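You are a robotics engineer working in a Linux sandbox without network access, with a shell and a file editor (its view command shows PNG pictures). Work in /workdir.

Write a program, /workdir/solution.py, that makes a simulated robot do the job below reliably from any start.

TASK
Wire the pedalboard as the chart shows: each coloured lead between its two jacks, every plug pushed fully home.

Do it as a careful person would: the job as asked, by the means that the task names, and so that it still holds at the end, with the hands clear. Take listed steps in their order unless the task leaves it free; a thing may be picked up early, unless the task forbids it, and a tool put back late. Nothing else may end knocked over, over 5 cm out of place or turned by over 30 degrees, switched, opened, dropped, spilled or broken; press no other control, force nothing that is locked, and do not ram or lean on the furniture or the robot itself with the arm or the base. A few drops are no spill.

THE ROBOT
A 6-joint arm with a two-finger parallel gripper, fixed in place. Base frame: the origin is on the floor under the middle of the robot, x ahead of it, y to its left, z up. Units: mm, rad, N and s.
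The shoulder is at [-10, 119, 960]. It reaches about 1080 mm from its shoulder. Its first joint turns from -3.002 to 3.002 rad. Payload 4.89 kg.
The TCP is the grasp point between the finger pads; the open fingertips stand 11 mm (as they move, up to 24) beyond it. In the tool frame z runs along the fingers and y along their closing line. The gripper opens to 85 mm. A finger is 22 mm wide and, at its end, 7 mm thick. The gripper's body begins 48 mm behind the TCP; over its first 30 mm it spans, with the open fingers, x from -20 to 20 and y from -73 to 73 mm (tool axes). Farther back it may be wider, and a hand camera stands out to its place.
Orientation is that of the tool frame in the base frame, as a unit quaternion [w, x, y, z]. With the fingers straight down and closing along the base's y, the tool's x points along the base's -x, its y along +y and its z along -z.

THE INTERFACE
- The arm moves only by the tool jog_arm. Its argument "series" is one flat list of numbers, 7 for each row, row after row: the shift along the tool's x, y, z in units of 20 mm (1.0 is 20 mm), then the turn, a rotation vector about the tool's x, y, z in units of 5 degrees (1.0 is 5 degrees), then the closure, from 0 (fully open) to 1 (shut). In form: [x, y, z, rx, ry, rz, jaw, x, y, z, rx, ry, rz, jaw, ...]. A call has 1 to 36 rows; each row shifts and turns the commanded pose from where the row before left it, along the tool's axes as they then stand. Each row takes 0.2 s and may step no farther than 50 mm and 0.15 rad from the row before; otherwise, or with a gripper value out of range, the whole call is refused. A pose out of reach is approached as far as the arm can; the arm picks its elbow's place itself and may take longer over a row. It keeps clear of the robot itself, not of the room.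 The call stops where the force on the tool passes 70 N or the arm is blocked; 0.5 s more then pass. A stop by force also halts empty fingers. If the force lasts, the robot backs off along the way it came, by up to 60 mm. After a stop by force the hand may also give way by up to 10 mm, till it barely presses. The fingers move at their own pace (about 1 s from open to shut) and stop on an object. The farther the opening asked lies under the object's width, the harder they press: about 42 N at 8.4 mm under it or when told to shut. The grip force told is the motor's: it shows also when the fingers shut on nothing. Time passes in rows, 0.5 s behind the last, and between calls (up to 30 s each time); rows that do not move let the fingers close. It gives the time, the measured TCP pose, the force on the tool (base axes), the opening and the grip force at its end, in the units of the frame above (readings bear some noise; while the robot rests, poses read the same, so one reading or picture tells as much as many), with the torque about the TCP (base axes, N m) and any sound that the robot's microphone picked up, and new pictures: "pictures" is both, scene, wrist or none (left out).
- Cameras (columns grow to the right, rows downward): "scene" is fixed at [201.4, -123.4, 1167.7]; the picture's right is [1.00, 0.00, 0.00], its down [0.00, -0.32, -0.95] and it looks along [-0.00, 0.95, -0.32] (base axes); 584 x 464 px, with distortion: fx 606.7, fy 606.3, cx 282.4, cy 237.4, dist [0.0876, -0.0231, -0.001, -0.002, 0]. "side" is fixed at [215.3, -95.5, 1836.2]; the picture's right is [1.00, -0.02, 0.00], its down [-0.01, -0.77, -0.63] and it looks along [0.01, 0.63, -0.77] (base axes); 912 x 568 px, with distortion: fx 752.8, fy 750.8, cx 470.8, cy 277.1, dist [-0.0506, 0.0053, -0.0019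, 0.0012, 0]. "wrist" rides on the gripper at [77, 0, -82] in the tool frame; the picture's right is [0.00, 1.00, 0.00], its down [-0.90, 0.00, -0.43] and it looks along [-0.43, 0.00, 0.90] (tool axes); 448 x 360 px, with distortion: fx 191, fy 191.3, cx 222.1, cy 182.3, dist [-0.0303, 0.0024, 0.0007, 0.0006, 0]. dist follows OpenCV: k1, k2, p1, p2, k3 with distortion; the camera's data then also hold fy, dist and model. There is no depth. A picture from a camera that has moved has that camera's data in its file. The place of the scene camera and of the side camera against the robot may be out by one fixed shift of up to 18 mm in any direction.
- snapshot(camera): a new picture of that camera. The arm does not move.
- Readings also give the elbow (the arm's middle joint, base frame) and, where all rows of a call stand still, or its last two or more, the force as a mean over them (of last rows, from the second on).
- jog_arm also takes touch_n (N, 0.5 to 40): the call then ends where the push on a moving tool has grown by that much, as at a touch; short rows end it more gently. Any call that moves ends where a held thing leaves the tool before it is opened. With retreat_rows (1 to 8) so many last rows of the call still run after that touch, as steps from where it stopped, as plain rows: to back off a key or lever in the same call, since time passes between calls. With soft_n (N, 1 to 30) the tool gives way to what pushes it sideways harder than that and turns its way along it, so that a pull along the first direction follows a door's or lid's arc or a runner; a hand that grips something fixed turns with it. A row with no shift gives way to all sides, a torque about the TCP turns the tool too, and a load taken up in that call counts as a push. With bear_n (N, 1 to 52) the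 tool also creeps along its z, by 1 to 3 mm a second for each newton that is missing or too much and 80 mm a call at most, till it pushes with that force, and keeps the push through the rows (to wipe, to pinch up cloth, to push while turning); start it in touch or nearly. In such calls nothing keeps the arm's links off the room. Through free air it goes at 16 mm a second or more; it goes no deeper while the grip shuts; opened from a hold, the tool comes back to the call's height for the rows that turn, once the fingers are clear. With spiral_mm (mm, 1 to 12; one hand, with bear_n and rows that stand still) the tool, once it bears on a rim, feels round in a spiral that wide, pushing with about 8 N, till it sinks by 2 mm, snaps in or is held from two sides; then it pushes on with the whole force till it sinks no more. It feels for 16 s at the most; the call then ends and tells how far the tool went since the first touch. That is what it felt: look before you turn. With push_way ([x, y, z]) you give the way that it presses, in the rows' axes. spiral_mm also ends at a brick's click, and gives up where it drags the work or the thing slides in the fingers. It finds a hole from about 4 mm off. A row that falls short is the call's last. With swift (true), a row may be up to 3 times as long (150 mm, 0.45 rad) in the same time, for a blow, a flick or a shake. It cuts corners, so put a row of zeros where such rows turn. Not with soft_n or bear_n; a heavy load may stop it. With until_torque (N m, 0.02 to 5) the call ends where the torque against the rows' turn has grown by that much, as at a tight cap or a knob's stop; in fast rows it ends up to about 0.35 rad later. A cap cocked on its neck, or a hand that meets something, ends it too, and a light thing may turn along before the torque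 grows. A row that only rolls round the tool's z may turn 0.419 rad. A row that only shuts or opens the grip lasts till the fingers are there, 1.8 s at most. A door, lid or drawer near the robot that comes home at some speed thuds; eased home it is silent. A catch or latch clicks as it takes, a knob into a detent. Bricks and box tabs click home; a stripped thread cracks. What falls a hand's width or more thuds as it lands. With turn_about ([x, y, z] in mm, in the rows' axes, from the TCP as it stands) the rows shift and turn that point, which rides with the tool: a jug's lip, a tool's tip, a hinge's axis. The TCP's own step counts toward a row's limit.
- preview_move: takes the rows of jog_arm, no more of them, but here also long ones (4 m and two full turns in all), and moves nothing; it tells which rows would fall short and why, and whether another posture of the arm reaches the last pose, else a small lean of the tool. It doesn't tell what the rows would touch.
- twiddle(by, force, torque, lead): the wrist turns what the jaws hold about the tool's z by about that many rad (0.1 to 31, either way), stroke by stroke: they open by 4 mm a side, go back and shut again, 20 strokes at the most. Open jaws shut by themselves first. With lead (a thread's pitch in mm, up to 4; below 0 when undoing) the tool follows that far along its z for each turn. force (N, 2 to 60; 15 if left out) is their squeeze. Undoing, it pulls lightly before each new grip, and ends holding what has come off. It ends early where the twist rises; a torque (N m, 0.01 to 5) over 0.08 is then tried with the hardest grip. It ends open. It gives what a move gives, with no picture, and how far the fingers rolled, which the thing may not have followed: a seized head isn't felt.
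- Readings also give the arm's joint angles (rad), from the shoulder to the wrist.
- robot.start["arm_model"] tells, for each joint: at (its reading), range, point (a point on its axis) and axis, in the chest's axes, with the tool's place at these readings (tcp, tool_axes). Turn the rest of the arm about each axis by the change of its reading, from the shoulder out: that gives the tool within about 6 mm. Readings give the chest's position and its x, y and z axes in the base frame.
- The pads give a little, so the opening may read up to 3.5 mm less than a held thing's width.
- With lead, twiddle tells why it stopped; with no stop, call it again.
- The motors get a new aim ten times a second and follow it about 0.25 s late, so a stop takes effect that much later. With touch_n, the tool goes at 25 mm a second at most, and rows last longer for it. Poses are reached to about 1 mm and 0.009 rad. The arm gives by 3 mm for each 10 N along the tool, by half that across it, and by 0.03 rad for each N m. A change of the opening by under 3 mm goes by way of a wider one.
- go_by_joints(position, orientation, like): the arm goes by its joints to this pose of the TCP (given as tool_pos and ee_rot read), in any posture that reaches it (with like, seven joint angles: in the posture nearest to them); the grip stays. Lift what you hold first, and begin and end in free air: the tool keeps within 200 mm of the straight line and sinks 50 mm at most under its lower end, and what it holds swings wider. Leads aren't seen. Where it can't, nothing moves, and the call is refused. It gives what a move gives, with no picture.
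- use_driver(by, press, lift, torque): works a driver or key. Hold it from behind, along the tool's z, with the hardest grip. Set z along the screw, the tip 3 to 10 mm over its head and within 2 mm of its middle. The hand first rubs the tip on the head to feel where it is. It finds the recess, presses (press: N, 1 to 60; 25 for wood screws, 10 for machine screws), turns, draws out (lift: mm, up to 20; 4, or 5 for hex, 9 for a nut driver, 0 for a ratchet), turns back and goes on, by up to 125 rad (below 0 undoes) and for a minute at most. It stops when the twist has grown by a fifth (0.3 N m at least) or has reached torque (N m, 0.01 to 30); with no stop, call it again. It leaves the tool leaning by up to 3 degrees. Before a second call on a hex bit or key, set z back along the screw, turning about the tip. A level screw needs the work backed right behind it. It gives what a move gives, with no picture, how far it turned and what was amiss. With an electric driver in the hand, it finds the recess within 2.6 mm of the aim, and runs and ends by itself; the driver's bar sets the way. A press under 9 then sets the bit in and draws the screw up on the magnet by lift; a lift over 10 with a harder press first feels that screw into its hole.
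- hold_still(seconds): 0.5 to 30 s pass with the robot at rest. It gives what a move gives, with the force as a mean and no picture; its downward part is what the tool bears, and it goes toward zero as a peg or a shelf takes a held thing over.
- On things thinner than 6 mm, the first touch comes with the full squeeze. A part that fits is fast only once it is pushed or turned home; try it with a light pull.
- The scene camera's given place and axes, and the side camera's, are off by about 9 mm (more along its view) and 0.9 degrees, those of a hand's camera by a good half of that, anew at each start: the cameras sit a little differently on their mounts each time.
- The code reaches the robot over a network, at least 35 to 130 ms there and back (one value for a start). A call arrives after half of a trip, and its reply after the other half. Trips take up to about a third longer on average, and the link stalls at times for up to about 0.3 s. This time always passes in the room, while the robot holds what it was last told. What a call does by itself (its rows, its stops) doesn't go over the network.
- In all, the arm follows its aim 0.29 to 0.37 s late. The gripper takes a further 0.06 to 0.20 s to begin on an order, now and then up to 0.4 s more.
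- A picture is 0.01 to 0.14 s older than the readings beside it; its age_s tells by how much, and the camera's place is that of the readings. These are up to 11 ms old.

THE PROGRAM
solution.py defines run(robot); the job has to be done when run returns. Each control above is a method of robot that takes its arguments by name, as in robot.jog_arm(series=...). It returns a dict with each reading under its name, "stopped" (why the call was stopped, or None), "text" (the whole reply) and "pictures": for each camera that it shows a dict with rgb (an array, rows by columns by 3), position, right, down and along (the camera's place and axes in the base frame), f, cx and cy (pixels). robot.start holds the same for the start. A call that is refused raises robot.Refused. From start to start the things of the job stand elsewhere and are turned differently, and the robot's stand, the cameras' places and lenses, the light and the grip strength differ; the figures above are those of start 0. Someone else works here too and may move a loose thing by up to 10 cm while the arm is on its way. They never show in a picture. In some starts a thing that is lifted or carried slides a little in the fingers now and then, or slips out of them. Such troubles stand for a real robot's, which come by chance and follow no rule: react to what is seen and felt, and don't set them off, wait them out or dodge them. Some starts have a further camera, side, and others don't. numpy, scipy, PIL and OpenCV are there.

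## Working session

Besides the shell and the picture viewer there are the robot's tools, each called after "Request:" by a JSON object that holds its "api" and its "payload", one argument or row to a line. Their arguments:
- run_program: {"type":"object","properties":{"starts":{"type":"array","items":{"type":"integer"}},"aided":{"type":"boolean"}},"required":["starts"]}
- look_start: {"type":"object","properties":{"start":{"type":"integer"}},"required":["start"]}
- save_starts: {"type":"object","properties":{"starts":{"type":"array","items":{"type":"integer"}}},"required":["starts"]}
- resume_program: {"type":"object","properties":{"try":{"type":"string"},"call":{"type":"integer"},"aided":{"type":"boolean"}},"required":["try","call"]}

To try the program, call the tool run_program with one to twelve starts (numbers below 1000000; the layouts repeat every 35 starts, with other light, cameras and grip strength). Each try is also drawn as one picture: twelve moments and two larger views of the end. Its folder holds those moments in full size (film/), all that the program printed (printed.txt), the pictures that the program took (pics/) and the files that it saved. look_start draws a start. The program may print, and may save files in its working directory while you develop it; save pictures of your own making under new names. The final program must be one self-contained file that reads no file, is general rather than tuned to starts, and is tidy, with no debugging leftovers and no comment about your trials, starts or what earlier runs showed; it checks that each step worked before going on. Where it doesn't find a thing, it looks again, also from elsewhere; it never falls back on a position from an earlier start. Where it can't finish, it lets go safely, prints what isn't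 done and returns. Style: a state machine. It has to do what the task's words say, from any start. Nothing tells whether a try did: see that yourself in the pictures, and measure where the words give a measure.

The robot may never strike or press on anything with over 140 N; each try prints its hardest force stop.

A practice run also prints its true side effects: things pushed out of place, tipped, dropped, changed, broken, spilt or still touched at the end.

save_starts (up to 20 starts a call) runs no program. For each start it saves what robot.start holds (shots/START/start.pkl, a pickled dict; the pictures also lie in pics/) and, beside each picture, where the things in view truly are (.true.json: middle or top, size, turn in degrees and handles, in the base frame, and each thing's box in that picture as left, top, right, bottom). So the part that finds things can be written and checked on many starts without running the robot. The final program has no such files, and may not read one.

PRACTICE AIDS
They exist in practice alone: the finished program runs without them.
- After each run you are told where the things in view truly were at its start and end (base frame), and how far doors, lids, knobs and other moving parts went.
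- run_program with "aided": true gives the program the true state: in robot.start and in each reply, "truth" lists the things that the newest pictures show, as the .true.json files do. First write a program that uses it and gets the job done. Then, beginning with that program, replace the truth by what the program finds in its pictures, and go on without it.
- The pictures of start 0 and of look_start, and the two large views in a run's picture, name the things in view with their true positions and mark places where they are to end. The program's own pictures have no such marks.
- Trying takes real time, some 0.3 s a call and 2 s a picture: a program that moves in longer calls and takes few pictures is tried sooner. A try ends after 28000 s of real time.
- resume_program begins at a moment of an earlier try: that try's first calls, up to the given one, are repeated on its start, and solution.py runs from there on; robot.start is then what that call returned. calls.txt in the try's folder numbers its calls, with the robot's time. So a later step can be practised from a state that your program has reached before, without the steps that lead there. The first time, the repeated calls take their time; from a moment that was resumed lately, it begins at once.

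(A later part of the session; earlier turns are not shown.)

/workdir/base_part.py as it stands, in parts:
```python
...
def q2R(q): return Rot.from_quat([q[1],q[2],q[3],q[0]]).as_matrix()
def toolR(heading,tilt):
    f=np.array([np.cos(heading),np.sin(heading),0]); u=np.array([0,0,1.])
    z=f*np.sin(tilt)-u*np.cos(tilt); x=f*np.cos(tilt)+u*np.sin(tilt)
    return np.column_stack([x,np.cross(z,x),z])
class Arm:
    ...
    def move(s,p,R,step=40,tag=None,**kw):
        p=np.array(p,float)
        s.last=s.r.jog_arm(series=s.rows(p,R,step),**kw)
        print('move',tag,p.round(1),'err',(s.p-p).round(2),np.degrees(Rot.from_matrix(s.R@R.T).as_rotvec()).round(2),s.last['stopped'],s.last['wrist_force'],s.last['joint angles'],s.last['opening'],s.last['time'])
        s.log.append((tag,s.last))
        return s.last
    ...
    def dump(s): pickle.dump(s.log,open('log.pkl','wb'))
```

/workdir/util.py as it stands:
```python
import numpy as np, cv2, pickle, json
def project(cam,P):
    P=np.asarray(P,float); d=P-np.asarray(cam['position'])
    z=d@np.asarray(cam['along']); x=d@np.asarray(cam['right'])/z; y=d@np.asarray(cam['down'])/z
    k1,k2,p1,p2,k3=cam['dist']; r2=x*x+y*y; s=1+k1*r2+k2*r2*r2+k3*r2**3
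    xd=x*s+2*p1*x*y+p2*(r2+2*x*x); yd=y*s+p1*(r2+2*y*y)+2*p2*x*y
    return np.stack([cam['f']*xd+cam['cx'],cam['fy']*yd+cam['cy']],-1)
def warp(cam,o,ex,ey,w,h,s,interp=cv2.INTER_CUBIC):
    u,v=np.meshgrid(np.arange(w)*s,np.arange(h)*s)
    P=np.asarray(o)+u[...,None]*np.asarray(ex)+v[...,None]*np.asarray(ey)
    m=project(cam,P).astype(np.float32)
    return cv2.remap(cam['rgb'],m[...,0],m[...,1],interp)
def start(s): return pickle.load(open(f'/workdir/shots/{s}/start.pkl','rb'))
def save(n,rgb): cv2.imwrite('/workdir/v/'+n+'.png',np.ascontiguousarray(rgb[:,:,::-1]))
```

View /workdir/v/a.png

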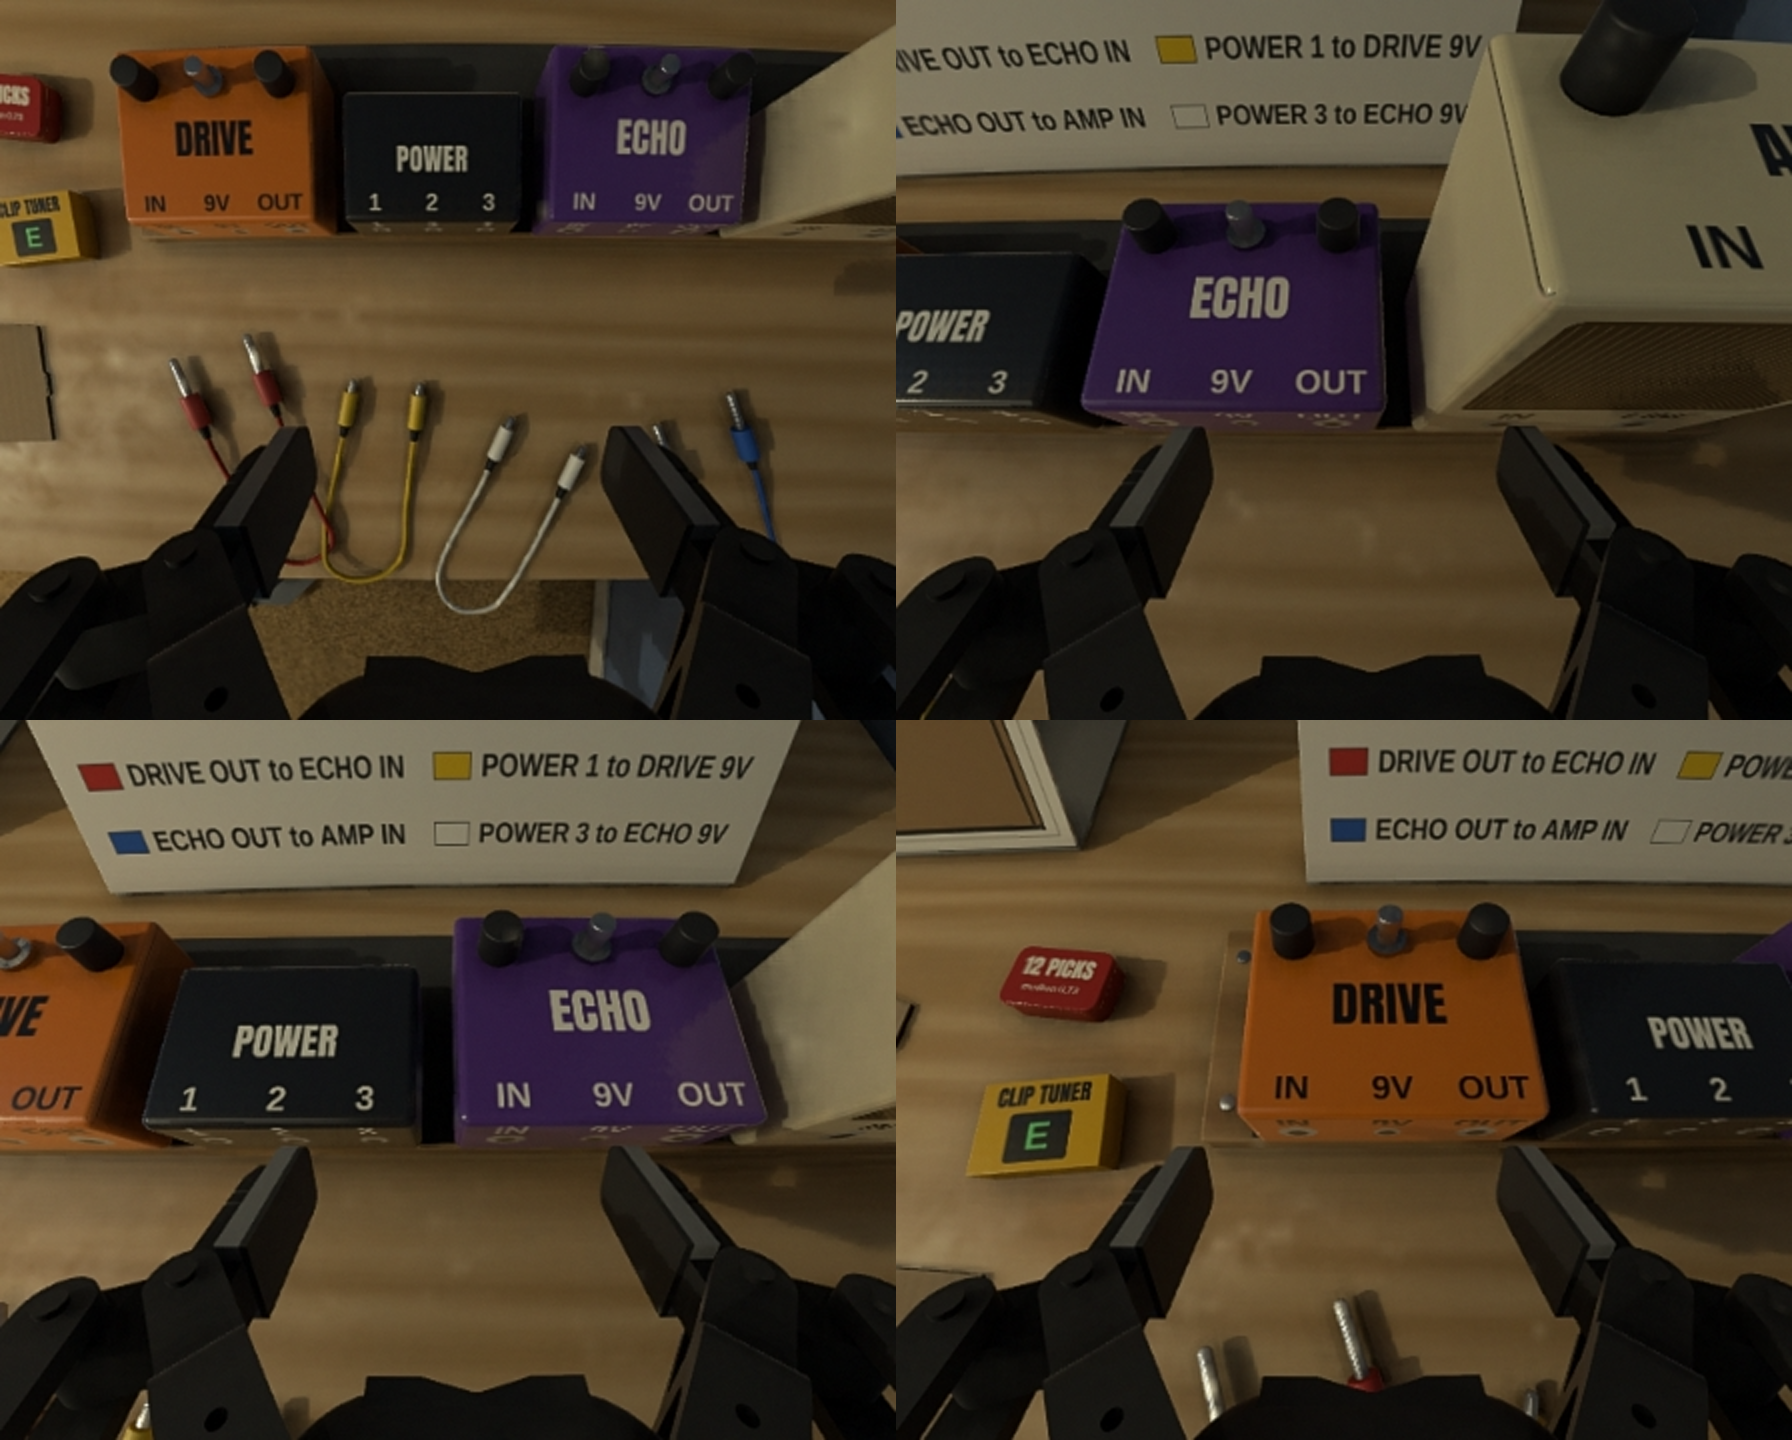

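```bash
cd /workdir; cat > kin.py <<'E'
import numpy as np
from scipy.spatial.transform import Rotation as Rot
def rotvec(v):
    v=np.asarray(v,float); a=np.linalg.norm(v)
    if a<1e-12: return np.eye(3)
    k=v/a; K=np.array([[0,-k[2],k[1]],[k[2],0,-k[0]],[-k[1],k[0],0]])
    return np.eye(3)+np.sin(a)*K+(1-np.cos(a))*K@K
class Kin:
    J=[0,1,3,4,5,6]
    def __init__(s,st):
        m=st['arm_model']; o=np.array(st['chest position'])
        s.at=np.array(m['at'])[s.J]; s.rng=np.array(m['range'])[s.J]
        s.pt=np.array(m['point'])[s.J]+o; s.ax=np.array(m['axis'])[s.J]; s.ax/=np.linalg.norm(s.ax,axis=1)[:,None]
        s.tcp=np.array(m['tcp'])+o; s.R0=np.array(m['tool_axes']).T
    def fk(s,q):
        R=np.eye(3);t=np.zeros(3);P=[];A=[]
        for p,a,d in zip(s.pt,s.ax,q-s.at):
            P.append(R@p+t);A.append(R@a)
            Q=rotvec(a*d); t=t+R@(p-Q@p); R=R@Q
        return R@s.tcp+t,R@s.R0,np.array(P),np.array(A)
    def ik(s,p,R,q):
        q=np.array(q,float)
        for _ in range(60):
            p1,R1,P,A=s.fk(q)
            e=np.r_[p-p1,300*Rot.from_matrix(R@R1.T).as_rotvec()]
            if np.linalg.norm(e)<0.05: return q
            Jm=np.vstack([np.cross(A,p1-P).T,300*A.T])
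            d=Jm.T@np.linalg.solve(Jm@Jm.T+25*np.eye(6),e)
            q=q+d*min(1,0.4/np.abs(d).max()); q[2]=max(q[2],0.03)
        return None
E
python3 -c "
from util import *
from kin import *
from base_part import *
st=start(5);k=Kin(st)
L=pickle.load(open('runs/003_start5/log.pkl','rb'))
for t,r in L[:12]:
    if 'tool_pos' not in r: continue
    q=np.array(r['joint angles'])[k.J]
    p,R,P,A=k.fk(q)
    c=r['pictures']['wrist'];Rm=q2R(r['ee_rot'])
    print((p-r['tool_pos']).round(1),np.degrees(Rot.from_matrix(R@Rm.T).as_rotvec()).round(2),P[3].round(),(Rm.T@(np.array(c['position'])-r['tool_pos'])).round(2),(Rm.T@c['along']).round(4),(Rm.T@c['right']).round(4),c['age_s'])
for s in range(6):
    r=start(s);c=r['pictures']['wrist'];Rm=q2R(r['ee_rot']);print((Rm.T@(np.array(c['position'])-r['tool_pos'])).round(2),(Rm.T@c['along']).round(4),(Rm.T@c['right']).round(4),c['f'],c['fy'],c['cx'],c['cy'],c['dist'])
"
```

```text
[-0.2  0.1  0.2] [ 0.01 -0.02  0.08] [ 395.  249. 1214.] [ 77.14   0.68 -80.99] [-4.302e-01 -1.000e-04  9.027e-01] [-4.e-04  1.e+00 -1.e-04] 0.079
[-0.2 -0.4 -0.5] [-0.04  0.02 -0.  ] [ 537.  328. 1144.] [ 77.52   0.92 -80.88] [-4.301e-01  2.000e-04  9.028e-01] [-7.e-04  1.e+00 -5.e-04] 0.09
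[ 0.1 -0.1  0.1] [-0.   -0.03 -0.02] [ 538.  327. 1144.] [ 77.75   0.87 -81.02] [-4.310e-01  1.000e-04  9.023e-01] [-0.e+00  1.e+00 -2.e-04] 0.082
[-0.5  0.2  0.3] [0.05 0.04 0.1 ] [ 539.  329. 1145.] [ 77.54   0.84 -81.05] [-4.303e-01  2.000e-04  9.027e-01] [5.e-04 1.e+00 0.e+00] 0.074
[0.3 0.4 0. ] [-0.04 -0.1   0.08] [675. 308. 965.] [ 77.09   1.13 -80.72] [-4.307e-01  2.000e-04  9.025e-01] [-1.e-04  1.e+00 -3.e-04] 0.068
[-0.5  0.2 -0.2] [ 0.04  0.02 -0.02] [584. 304. 954.] [ 77.09   0.94 -81.04] [-4.293e-01  5.000e-04  9.032e-01] [-0.0014  1.     -0.0012] 0.095
[-0.6 -0.3  0.1] [ 0.04  0.08 -0.05] [497. 302. 952.] [ 77.02   0.74 -80.97] [-4.299e-01  2.000e-04  9.029e-01] [-0.0018  1.     -0.001 ] 0.064
[ 0.  -0.   0.3] [-0.03 -0.06 -0.03] [418. 305. 946.] [ 77.22   0.88 -80.62] [-0.4308  0.0016  0.9024] [-0.     1.    -0.002] 0.091
[-0.2 -0.3 -0.1] [0.05 0.   0.07] [361. 315. 945.] [ 76.99   0.52 -80.95] [-4.290e-01  2.000e-04  9.033e-01] [-1.e-04  1.e+00 -2.e-04] 0.08
[-0.1  0.2 -1.2] [-0.14  0.08  0.13] [379. 299. 809.] [ 76.8    1.05 -80.71] [-4.310e-01 -3.000e-04  9.024e-01] [3.e-04 1.e+00 6.e-04] 0.073
[ 0.3 -0.  -1.2] [-0.03  0.06  0.08] [436. 305. 802.] [ 76.7    0.89 -81.14] [-4.297e-01 -5.000e-04  9.029e-01] [2.e-04 1.e+00 6.e-04] 0.066
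[ 76.8  -0.7 -81.2] [-0.43    0.0022  0.9029] [ 0.001   1.     -0.0018] 191.0 191.3 222.1 182.3 [-0.0303  0.0024  0.0007  0.0006  0.    ]
[ 77.9   0.1 -81.5] [-4.294e-01  1.000e-04  9.031e-01] [1.e-04 1.e+00 0.e+00] 191.0 191.3 222.1 182.3 [-0.0303  0.0024  0.0007  0.0006  0.    ]
[ 76.54   1.   -81.35] [-0.4295 -0.0013  0.9031] [6.0e-04 1.0e+00 1.8e-03] 191.0 191.3 222.1 182.3 [-0.0303  0.0024  0.0007  0.0006  0.    ]
[ 76.4  -0.6 -81.2] [-4.308e-01  7.000e-04  9.025e-01] [-0.0015  1.     -0.0014] 191.0 191.3 222.1 182.3 [-0.0303  0.0024  0.0007  0.0006  0.    ]
[ 77.7  -0.9 -81.6] [-4.312e-01 -1.000e-04  9.023e-01] [7.e-04 1.e+00 4.e-04] 191.0 191.3 222.1 182.3 [-0.0303  0.0024  0.0007  0.0006  0.    ]
[ 75.9   0.9 -81.5] [-4.303e-01 -2.000e-04  9.027e-01] [-6.e-04  1.e+00 -1.e-04] 191.0 191.3 222.1 182.3 [-0.0303  0.0024  0.0007  0.0006  0.    ]
```

```bash
cd /workdir; sed -i 's/^        print(.move.*$/        print("mv",tag,p.round(1),"err",(s.p-p).round(1),np.degrees(Rot.from_matrix(s.R@R.T).as_rotvec()).round(2),s.last["stopped"],s.last["wrist_force"],s.last["opening"],s.last["time"])\n        if s.last["stopped"] and "touch_n" not in kw: s.dump(); raise SystemExit/' base_part.py
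cat base_part.py > solution.py; cat >> solution.py <<'E'
def run(robot):
    a=Arm(robot); D=np.radians
    H=np.pi/2
    a.move([400,480,1000],toolR(H,0.3),pictures='wrist')
    for x in (400,550,700):
        a.move([x,600,930],toolR(H,0.3),pictures='wrist',tag='over')
    for x in (740,640,540,440,360):
        a.move([x,600,850],toolR(H,D(45)),pictures='wrist',tag='t45')
    for x in (400,500,600,700):
        a.move([x,540,810],toolR(H,D(48)),pictures='wrist',tag='t48')
    a.move([550,560,900],toolR(H,D(45)),pictures='wrist',tag='up')
    for j in (0.3,0.6,0.8,0.87,1.0,0):
        a.jaw=j
        a.last=robot.jog_arm(series=[0,0,0,0,0,0,j]*2,pictures='wrist'); a.log.append(('jaw',a.last))
        print(j,a.last['opening'],a.last['tool_pos'],a.last['ee_rot'])
    for d in [(0,0,0),(.01,0,0),(.01,0,0),(.01,0,0),(.025,0,0),(.05,0,0),(-.05,0,0),(-.05,0,0),(0,.025,0),(0,.025,0),(0,-.05,0),(0,0,.05),(0,0,-.05),(0,0,.5),(0,0,-.5)]:
        p0,R0=a.p,a.R
        a.last=robot.jog_arm(series=list(d)+[0,0,0,0])
        print(np.array(d)*20,(R0.T@(a.p-p0)).round(2),np.degrees(Rot.from_matrix(R0.T@a.R).as_rotvec()).round(2))
    a.move([500,560,950],toolR(H,0),pictures='wrist',tag='rot')
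    for h in (130,170,210,240,270):
        a.move([500,580,950],toolR(D(h),0),pictures='wrist',tag='rot')
    for x in (360,430,500,570,640):
        a.move([x,610,815],toolR(D(270),D(-25)),pictures='wrist',tag='back')
    for x in (700,760):
        a.move([x,600,820],toolR(D(270),D(-30)),pictures='wrist',tag='back')
    a.move([650,540,900],toolR(D(270),D(-35)),pictures='wrist',tag='back')
    a.move([450,540,900],toolR(D(270),D(-35)),pictures='wrist',tag='back')
    a.dump()
E
```

```text
(no output)
```

Request:
{"api": "run_program", "payload": {
  "starts": [5]
}}

```text
start 5: the program ran to its end; ended at 68 s after 50 calls; force stops 0; side effects: none; picture: runs/004_start5/film.png
truly, at the start (base frame, mm): red patch lead middle [412.0, 457.0, 745.0]; red plug middle [349.0, 541.0, 747.0], turned 20.0 degrees; red plug middle [406.0, 559.0, 747.0], turned 19.0 degrees; blue patch lead middle [784.0, 413.0, 743.0]; blue plug middle [716.0, 492.0, 747.0], turned 24.0 degrees; blue plug middle [771.0, 516.0, 747.0], turned 24.0 degrees; yellow power lead middle [482.0, 445.0, 745.0]; yellow plug middle [470.0, 534.0, 745.0], turned -13.0 degrees; yellow plug middle [522.0, 531.0, 745.0], turned -7.0 degrees; white power lead middle [579.0, 413.0, 743.0]; white plug middle [586.0, 506.0, 745.0], turned -23.0 degrees; white plug middle [641.0, 483.0, 745.0], turned -23.0 degrees; brown mailer right front ear middle [108.0, 467.0, 741.0], turned to -0.0 degrees (shut 90.0, open 0.0); brown mailer right outer wall middle [123.0, 551.0, 741.0], turned to -0.0 degrees (shut 90.0, open 0.0); brown mailer right wall top middle [160.0, 551.0, 741.0], turned to -0.0 degrees (shut 90.0, open 0.0); brown mailer right inner wall middle [196.0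, 551.0, 741.0], turned to -0.0 degrees (shut 90.0, open 0.0)
truly, at the end (base frame, mm): red patch lead middle [412.0, 457.0, 745.0]; red plug middle [349.0, 541.0, 747.0], turned 20.0 degrees; red plug middle [406.0, 559.0, 747.0], turned 19.0 degrees; blue patch lead middle [784.0, 413.0, 743.0]; blue plug middle [716.0, 492.0, 747.0], turned 24.0 degrees; blue plug middle [771.0, 516.0, 747.0], turned 24.0 degrees; yellow power lead middle [482.0, 445.0, 745.0]; yellow plug middle [470.0, 534.0, 745.0], turned -13.0 degrees; yellow plug middle [522.0, 531.0, 745.0], turned -7.0 degrees; white power lead middle [579.0, 413.0, 743.0]; white plug middle [586.0, 506.0, 745.0], turned -23.0 degrees; white plug middle [641.0, 483.0, 745.0], turned -23.0 degrees; tuner box middle [250.0, 666.0, 748.0], turned 5.0 degrees; brown mailer right inner wall middle [196.0, 551.0, 741.0], turned to -0.0 degrees (shut 90.0, open 0.0); brown mailer right wall top middle [160.0, 551.0, 741.0], turned to -0.0 degrees (shut 90.0, open 0.0); plectrum tin middle [235.0, 751.0, 748.0], turned -7.0 degrees
truly, parts that move: brown mailer right front ear turns from 90 (shut) to 0 (open) degrees: -0 at the start, -0 to -0 on the way, -0 at the end; brown mailer right outer wall turns from 90 (shut) to 0 (open) degrees: -0 at the start, -0 to -0 on the way, -0 at the end; brown mailer right wall top turns from 90 (shut) to 0 (open) degrees: -0 at the start, -0 to -0 on the way, -0 at the end; brown mailer right inner wall turns from 90 (shut) to 0 (open) degrees: -0 at the start, -0 to -0 on the way, -0 at the end
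00.] err [0.8 2.5 1.4] [-0.1  -0.12 -0.14] None [0.5, 0.7, -0.4] 85.2 21.8
0.3 59.3 [551.0, 562.4, 901.5] [-0.269, 0.654, 0.653, 0.27]
0.6 34.5 [551.0, 562.4, 901.5] [-0.269, 0.654, 0.653, 0.27]
0.8 17.2 [551.0, 562.4, 901.5] [-0.269, 0.654, 0.653, 0.27]
0.87 11.2 [551.0, 562.4, 901.5] [-0.269, 0.654, 0.653, 0.27]
1.0 0.0 [551.0, 562.4, 901.5] [-0.269, 0.654, 0.653, 0.27]
0 85.0 [551.0, 562.4, 901.5] [-0.269, 0.654, 0.653, 0.27]
[0 0 0] [0. 0. 0.] [0. 0. 0.]
[0.2 0.  0. ] [0. 0. 0.] [0. 0. 0.]
[0.2 0.  0. ] [0. 0. 0.] [0. 0. 0.]
[0.2 0.  0. ] [0. 0. 0.] [0. 0. 0.]
[0.5 0.  0. ] [0. 0. 0.] [0. 0. 0.]
[1. 0. 0.] [ 0.85 -0.6   0.56] [0. 0. 0.]
[-1.  0.  0.] [-0.57  0.5  -0.42] [0. 0. 0.]
[-1.  0.  0.] [-1.41 -0.6   0.14] [0. 0. 0.]
[0.  0.5 0. ] [ 0.14  0.1  -0.  ] [0. 0. 0.]
[0.  0.5 0. ] [0.07 1.5  0.07] [0. 0. 0.]
[ 0. -1.  0.] [-0.57 -0.7  -0.85] [0. 0. 0.]
[0. 0. 1.] [-0.42 -0.8   1.7 ] [0. 0. 0.]
[ 0.  0. -1.] [ 1.06 -0.2  -0.78] [0. 0. 0.]
[ 0.  0. 10.] [ 0.45 -0.32  9.47] [0. 0. 0.]
[  0.   0. -10.] [ -1.02  -0.38 -10.04] [0.07 0.07 0.03]
mv rot [500. 560. 950.] err [0.2 0.5 0.1] [-0.08  0.08 -0.08] None [-0.3, 0.6, 0.2] 85.0 47.0
mv rot [500. 580. 950.] err [0.7 0.8 0.2] [-0.05 -0.1   0.1 ] None [0.1, -0.3, -0.1] 85.0 48.9
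mv rot [500. 580. 950.] err [-0.8 -0.8 -0.5] [ 0.1  -0.12  0.24] None [-0.4, -0.5, -0.8] 85.0 50.8
mv rot [500. 580. 950.] err [0.1 0.1 0.5] [ 0.14 -0.08  0.13] None [0.1, 1.1, 0.0] 85.0 52.7
mv rot [500. 580. 950.] err [-1.   0.1 -0.4] [-0.11  0.2  -0.41] None [0.5, 0.6, 0.2] 85.0 54.4
mv rot [500. 580. 950.] err [0.9 0.4 0.9] [-0.24  0.24  0.  ] None [1.0, 0.0, -0.3] 85.0 56.1
mv back [360. 610. 815.] err [ 1.8 -1.5 -3. ] [ 0.08 -0.2  -0.21] None [-0.4, 0.0, 0.0] 85.0 57.9
mv back [430. 610. 815.] err [1.3 1.  0.2] [ 0.16 -0.07  0.32] None [0.2, 0.3, 0.3] 85.0 59.0
mv back [500. 610. 815.] err [-2.1 -0.8  0.3] [-0.25  0.29 -0.18] None [-0.4, -0.3, 0.2] 85.0 60.1
mv back [570. 610. 815.] err [0.1 0.1 0.8] [ 0.15  0.02 -0.08] None [0.5, 0.2, 0.3] 85.0 61.2
mv back [640. 610. 815.] err [0.5 1.3 0. ] [ 0.16 -0.07  0.32] None [0.4, 0.6, 0.2] 85.0 62.5
mv back [700. 600. 820.] err [ 0.3  0.2 -1. ] [-0.26 -0.3   0.17] None [-0.5, -1.0, 0.2] 85.0 63.6
mv back [760. 600. 820.] err [-0.8  1.3  0.9] [ 0.16  0.08 -0.31] None [1.0, 0.3, 0.3] 85.0 64.7
mv back [650. 540. 900.] err [ 0.2 -0.7  0.6] [ 0.05 -0.44 -0.22] None [-0.1, -0.8, 1.1] 85.0 66.2
mv back [450. 540. 900.] err [ 0.4 -2.1  2.9] [0.05 0.33 0.02] None [-0.7, 0.3, 1.1] 85.0 68.1
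```

```bash
cd /workdir; python3 -c "
from util import *
L=pickle.load(open('runs/004_start5/log.pkl','rb'))
print([(i,t) for i,(t,r) in enumerate(L)])
idx=[i for i,(t,r) in enumerate(L) if t=='back']
ims=[L[i][1]['pictures']['wrist']['rgb'] for i in (idx[0],idx[3],idx[5],17)]
ims=[cv2.resize(i,None,fx=1.7,fy=1.7,interpolation=cv2.INTER_CUBIC) for i in ims]
ims[:3]=[i[::-1,::-1] for i in ims[:3]]
save('a',np.vstack([np.hstack(ims[:2]),np.hstack(ims[2:])]))
"
```

```text
[(0, None), (1, 'over'), (2, 'over'), (3, 'over'), (4, 't45'), (5, 't45'), (6, 't45'), (7, 't45'), (8, 't45'), (9, 't48'), (10, 't48'), (11, 't48'), (12, 't48'), (13, 'up'), (14, 'jaw'), (15, 'jaw'), (16, 'jaw'), (17, 'jaw'), (18, 'jaw'), (19, 'jaw'), (20, 'rot'), (21, 'rot'), (22, 'rot'), (23, 'rot'), (24, 'rot'), (25, 'rot'), (26, 'back'), (27, 'back'), (28, 'back'), (29, 'back'), (30, 'back'), (31, 'back'), (32, 'back'), (33, 'back'), (34, 'back')]
```

View /workdir/v/a.png

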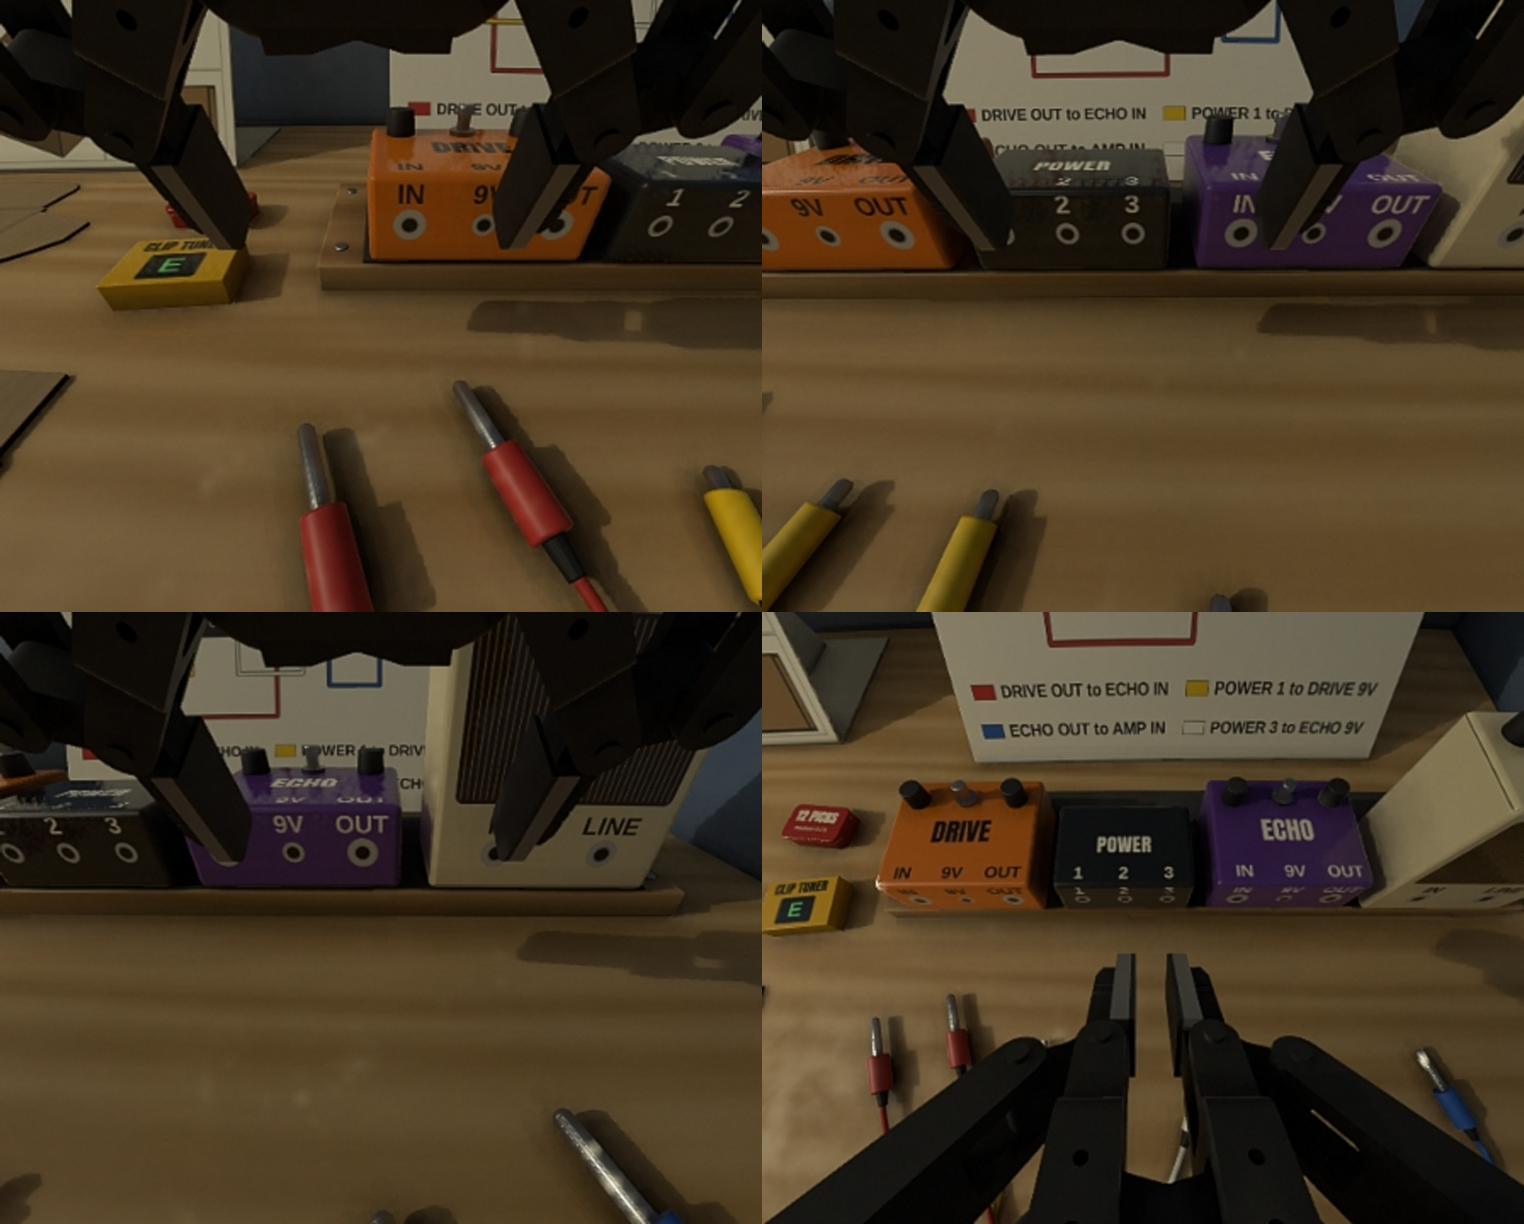

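```bash
cd /workdir; cat > sfm.py <<'E'
from util import *
from kin import rotvec
from scipy.optimize import least_squares
from scipy.sparse import lil_matrix
import sys
L=pickle.load(open(sys.argv[1],'rb'))
V=[r['pictures']['wrist'] for t,r in L if t!='jaw']
def camR(c): return np.column_stack([c['right'],c['down'],c['along']])
def und(c,uv):
    K=np.array([[c['f'],0,c['cx']],[0,c['fy'],c['cy']],[0,0,1]])
    return cv2.undistortPoints(np.float64(uv).reshape(-1,1,2),K,np.float64(c['dist'])).reshape(-1,2)
med=np.percentile([v['rgb'].max(2) for v in V],85,axis=0)
mask=(cv2.erode((med>55).astype(np.uint8),np.ones((9,9)))*255)
sift=cv2.SIFT_create(contrastThreshold=0.02,enable_precise_upscale=True)
F=[]
for v in V:
    k,d=sift.detectAndCompute(cv2.cvtColor(v['rgb'],cv2.COLOR_RGB2GRAY),mask)
    uv=np.array([p.pt for p in k]); F.append((uv,d,und(v,uv)))
par={}
def find(a):
    while par.setdefault(a,a)!=a: a=par[a]
    return a
def ray(i,k):
    d=camR(V[i])@np.r_[F[i][2][k],1]; return d/np.linalg.norm(d)
bf=cv2.BFMatcher()
for i in range(len(V)):
  for j in range(i):
    for m,n in bf.knnMatch(F[i][1],F[j][1],k=2):
        if m.distance<0.7*n.distance:
            a,b=ray(i,m.queryIdx),ray(j,m.trainIdx); t=np.array(V[i]['position'])-V[j]['position']
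            nn=np.cross(a,b)
            if np.linalg.norm(nn)>0.02 and abs(nn@t)/np.linalg.norm(nn)<12: par[find((i,m.queryIdx))]=find((j,m.trainIdx))
T={}
for a in list(par): T.setdefault(find(a),[]).append(a)
tr=[];X=[]
for t in T.values():
    if len(t)<4 or len({a[0] for a in t})<len(t): continue
    A=np.zeros((3,3));b=np.zeros(3)
    for i,k in t:
        d=ray(i,k);M=np.eye(3)-np.outer(d,d);A+=M;b+=M@V[i]['position']
    x=np.linalg.solve(A,b)
    if 700<x[2]<1100 and max(np.linalg.norm(project(V[i],x)-F[i][0][k]) for i,k in t)<9: tr.append(t);X.append(x)
print(len(tr),'tracks')
oi=np.array([i for t in tr for i,k in t]);op=np.array([n for n,t in enumerate(tr) for _ in t]);ou=np.array([F[i][2][k] for t in tr for i,k in t])
Rs=np.array([camR(v) for v in V]);Ps=np.array([v['position'] for v in V])
def res(z):
    X=z[7:].reshape(-1,3)
    d=np.einsum('nji,nj->ni',Rs[oi],X[op]-Ps[oi]); d=(d-z[:3])@rotvec(z[3:6]/200)
    return ((d[:,:2]/d[:,2:]*(1+z[6]/100)-ou)*191).ravel()
z=np.r_[np.zeros(7),np.ravel(X)]
for it in range(12):
    r=res(z);J=np.zeros((len(r),len(z)))
    for k in range(7):
        e=np.zeros(len(z));e[k]=1e-3;J[:,k]=(res(z+e)-r)/1e-3
    for k in range(3):
        e=np.zeros(len(z));e[7+k::3]=1e-3;J[np.arange(len(r)),7+3*np.repeat(op,2)+k]=(res(z+e)-r)/1e-3
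    w=1/(1+(r/0.4)**2) if it>2 else np.ones(len(r))
    z-=np.linalg.solve(J.T@(J*w[:,None])+1e-6*np.eye(len(z)),J.T@(w*r))
print('mount',z[:3].round(2),np.degrees(z[3:6]/200).round(2),'f%',z[6].round(2),'med res',np.median(abs(r)))
r=r.reshape(-1,2)
print([ (i,int((oi==i).sum()),*np.median(r[oi==i],0).round(2).tolist()) for i in range(len(V)) if (oi==i).sum()>3])
out=[]
for v in V:
    R=camR(v); c=dict(v); c['position']=np.array(v['position'])+R@z[:3]; R=R@rotvec(z[3:6]/200)
    c['right'],c['down'],c['along']=R.T; c['f']*=1+z[6]/100;c['fy']*=1+z[6]/100; out.append(c)
pickle.dump(out,open('views.pkl','wb'))
X=z[7:].reshape(-1,3)
for nm,x0,x1 in (('drive',345,450),('power',475,570),('echo',590,700),('amp',720,840)):
    s=X[(X[:,0]>x0)&(X[:,0]<x1)&(X[:,1]>650)&(X[:,1]<760)]
    print(nm,np.sort(s[:,2]).round(1)[::max(1,len(s)//12)],np.sort(s[:,1]).round(1)[:6])
E
python3 sfm.py runs/004_start5/log.pkl
```

```text
236 tracks
mount [-3.7   5.71  4.5 ] [0.43 0.03 0.06] f% 0.25 med res 0.2193592339109739
[(0, 78, -0.08, -0.16), (1, 70, -0.21, 0.2), (2, 57, -0.17, -0.03), (3, 27, 0.03, -0.24), (4, 27, -0.12, -1.06), (5, 60, 0.15, 0.12), (6, 81, 0.31, -0.04), (7, 102, 0.44, 0.27), (8, 84, -0.13, -0.07), (9, 53, -0.6, -0.4), (10, 50, -0.08, -0.17), (11, 31, -0.23, -0.01), (12, 22, -0.13, -0.45), (13, 95, 0.05, 0.34), (14, 71, 0.1, 0.01), (15, 54, 0.04, 0.08), (16, 73, 0.13, -0.01), (17, 82, 0.01, -0.0), (18, 91, 0.04, -0.07), (19, 88, 0.06, -0.01), (20, 9, -0.05, -0.07), (21, 7, 0.96, 0.22), (22, 4, -0.2, -0.33), (23, 9, 0.04, 0.06), (24, 4, -0.09, -0.36), (27, 8, -0.1, -0.17), (28, 26, -0.26, 0.03)]
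drive [785.4 798.1 804.1 804.4 804.6 805.1 805.1 805.7 805.9 806.  806.1 806.2
 806.2 806.5 807.3 808.8 810.9] [656.8 656.9 657.8 660.1 667.3 685.4]
power [797.2 802.8 802.8 803.1 803.4 803.5 803.6 803.7 803.7 803.9 804.2 804.5
 805.2] [670.  679.4 682.9 683.1 684.9 685.1]
echo [763.1 789.1 791.8 801.5 804.7 805.1 805.3 805.3 805.4 805.6 805.8 806.2
 811.9 819.4] [655.7 656.6 656.8 658.6 664.4 664.5]
amp [766.4 794.5 809.3] [657.7 668.1 731. ]
```

```bash
cd /workdir; python3 -c "
from util import *
V=pickle.load(open('views.pkl','rb'))
def grid(im,x0,y0,s,sy=-1):
    im=np.clip(im*1.6,0,255).astype(np.uint8)
    for x in range(int(x0//20*20+20),int(x0+im.shape[1]*s),20):
        u=int(round((x-x0)/s)); cv2.line(im,(u,0),(u,6),(0,255,255)); cv2.putText(im,str(x),(u-12,18),0,.35,(0,255,255))
    for y in range(int(y0//10*10),int(y0-im.shape[0]*s),-10):
        v=int(round((y0-y)/s)); cv2.line(im,(0,v),(6,v),(0,255,255)); cv2.putText(im,str(y),(8,v+4),0,.35,(0,255,255))
    return im
s=1/3
rows=[]
def mosaic(ids,o,ey,h):
    ims=np.array([warp(V[i],o,[1,0,0],ey,1800,h,s) for i in ids]).astype(float)
    w=[]
    for i in ids:
        x=o[0]+np.arange(1800)*s; w.append(-abs(x-V[i]['position'][0]))
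    k=np.argmax(w,0)
    return ims[k,:,np.arange(1800)].transpose(1,0,2)
rows.append(grid(mosaic([4,5,6,7,8],[290,770,805.5],[0,-1,0],390),290,770,s))
rows.append(grid(mosaic([20,21,22,23,24,25,26],[290,657,890],[0,0,-1],480),290,890,s))
rows.append(grid(mosaic([9,10,11,12],[290,657,890],[0,0,-1],480),290,890,s))
save('a',np.vstack(rows))
"
```

```text
Traceback (most recent call last):
  File "<string>", line 20, in <module>
    rows.append(grid(mosaic([4,5,6,7,8],[290,770,805.5],[0,-1,0],390),290,770,s))
                ~~~~^^^^^^^^^^^^^^^^^^^^^^^^^^^^^^^^^^^^^^^^^^^^^^^^^^^^^^^^^^^^
  File "<string>", line 7, in grid
    u=int(round((x-x0)/s)); cv2.line(im,(u,0),(u,6),(0,255,255)); cv2.putText(im,str(x),(u-12,18),0,.35,(0,255,255))
                            ~~~~~~~~^^^^^^^^^^^^^^^^^^^^^^^^^^^^
cv2.error: OpenCV(4.12.0) :-1: error: (-5:Bad argument) in function 'line'
> Overload resolution failed:
>  - Layout of the output array img is incompatible with cv::Mat
>  - Expected Ptr<cv::UMat> for argument 'img'
```

View /workdir/v/a.png

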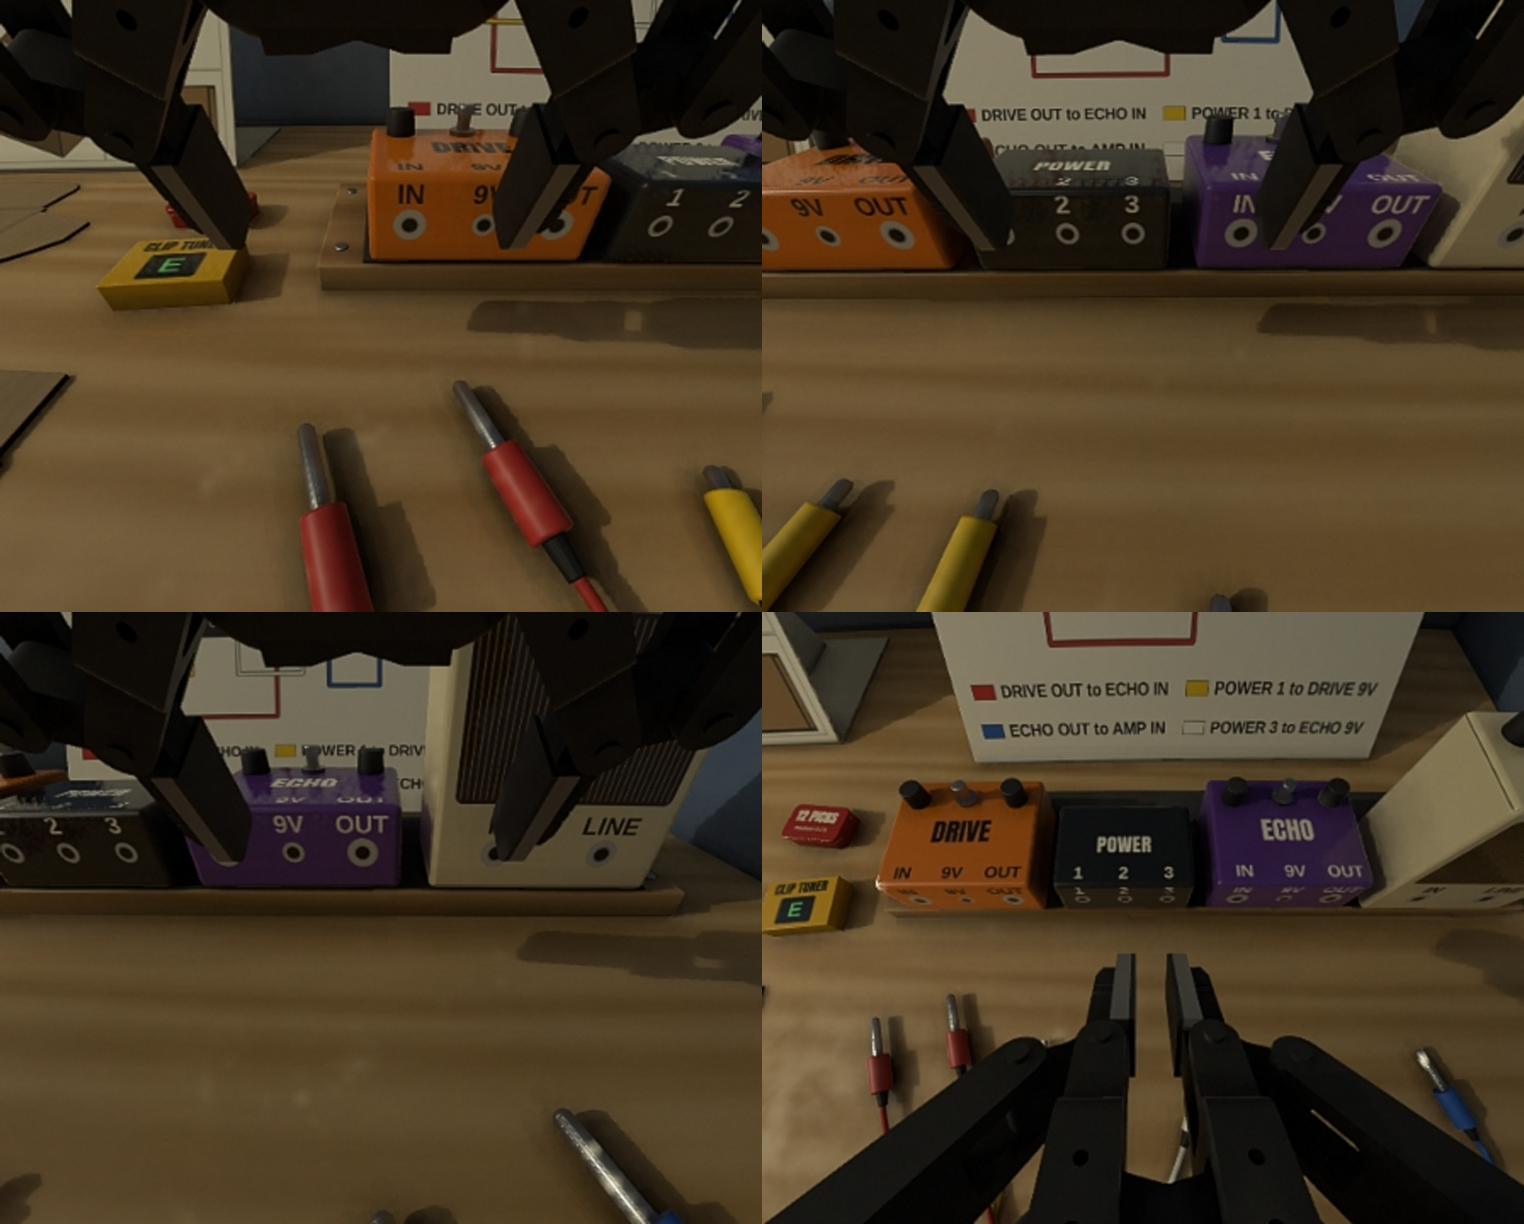

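```bash
cd /workdir; cat > ortho.py <<'E'
from util import *
V=pickle.load(open('views.pkl','rb'))
def grid(im,x0,y0,s,sy=-1):
    im=np.ascontiguousarray(np.clip(im*1.6,0,255).astype(np.uint8))
    for x in range(int(x0//20*20+20),int(x0+im.shape[1]*s),20):
        u=int(round((x-x0)/s)); cv2.line(im,(u,0),(u,6),(0,255,255)); cv2.putText(im,str(x),(u-12,18),0,.35,(0,255,255))
    for y in range(int(y0//10*10),int(y0-im.shape[0]*s),-10):
        v=int(round((y0-y)/s)); cv2.line(im,(0,v),(6,v),(0,255,255)); cv2.putText(im,str(y),(8,v+4),0,.35,(0,255,255))
    return im
s=1/3
rows=[]
def mosaic(ids,o,ey,h):
    ims=np.array([warp(V[i],o,[1,0,0],ey,1800,h,s) for i in ids]).astype(float)
    w=[]
    for i in ids:
        x=o[0]+np.arange(1800)*s; w.append(-abs(x-V[i]['position'][0]))
    k=np.argmax(w,0)
    return ims[k,:,np.arange(1800)].transpose(1,0,2)
rows.append(grid(mosaic([4,5,6,7,8],[290,770,805.5],[0,-1,0],390),290,770,s))
rows.append(grid(mosaic([20,21,22,23,24,25,26],[290,657,820],[0,0,-1],270),290,820,s))
rows.append(grid(mosaic([9,10,11,12],[290,657,900],[0,0,-1],500),290,900,s))
save('a',np.vstack(rows))
E
python3 ortho.py
```

```text
(no output)
```

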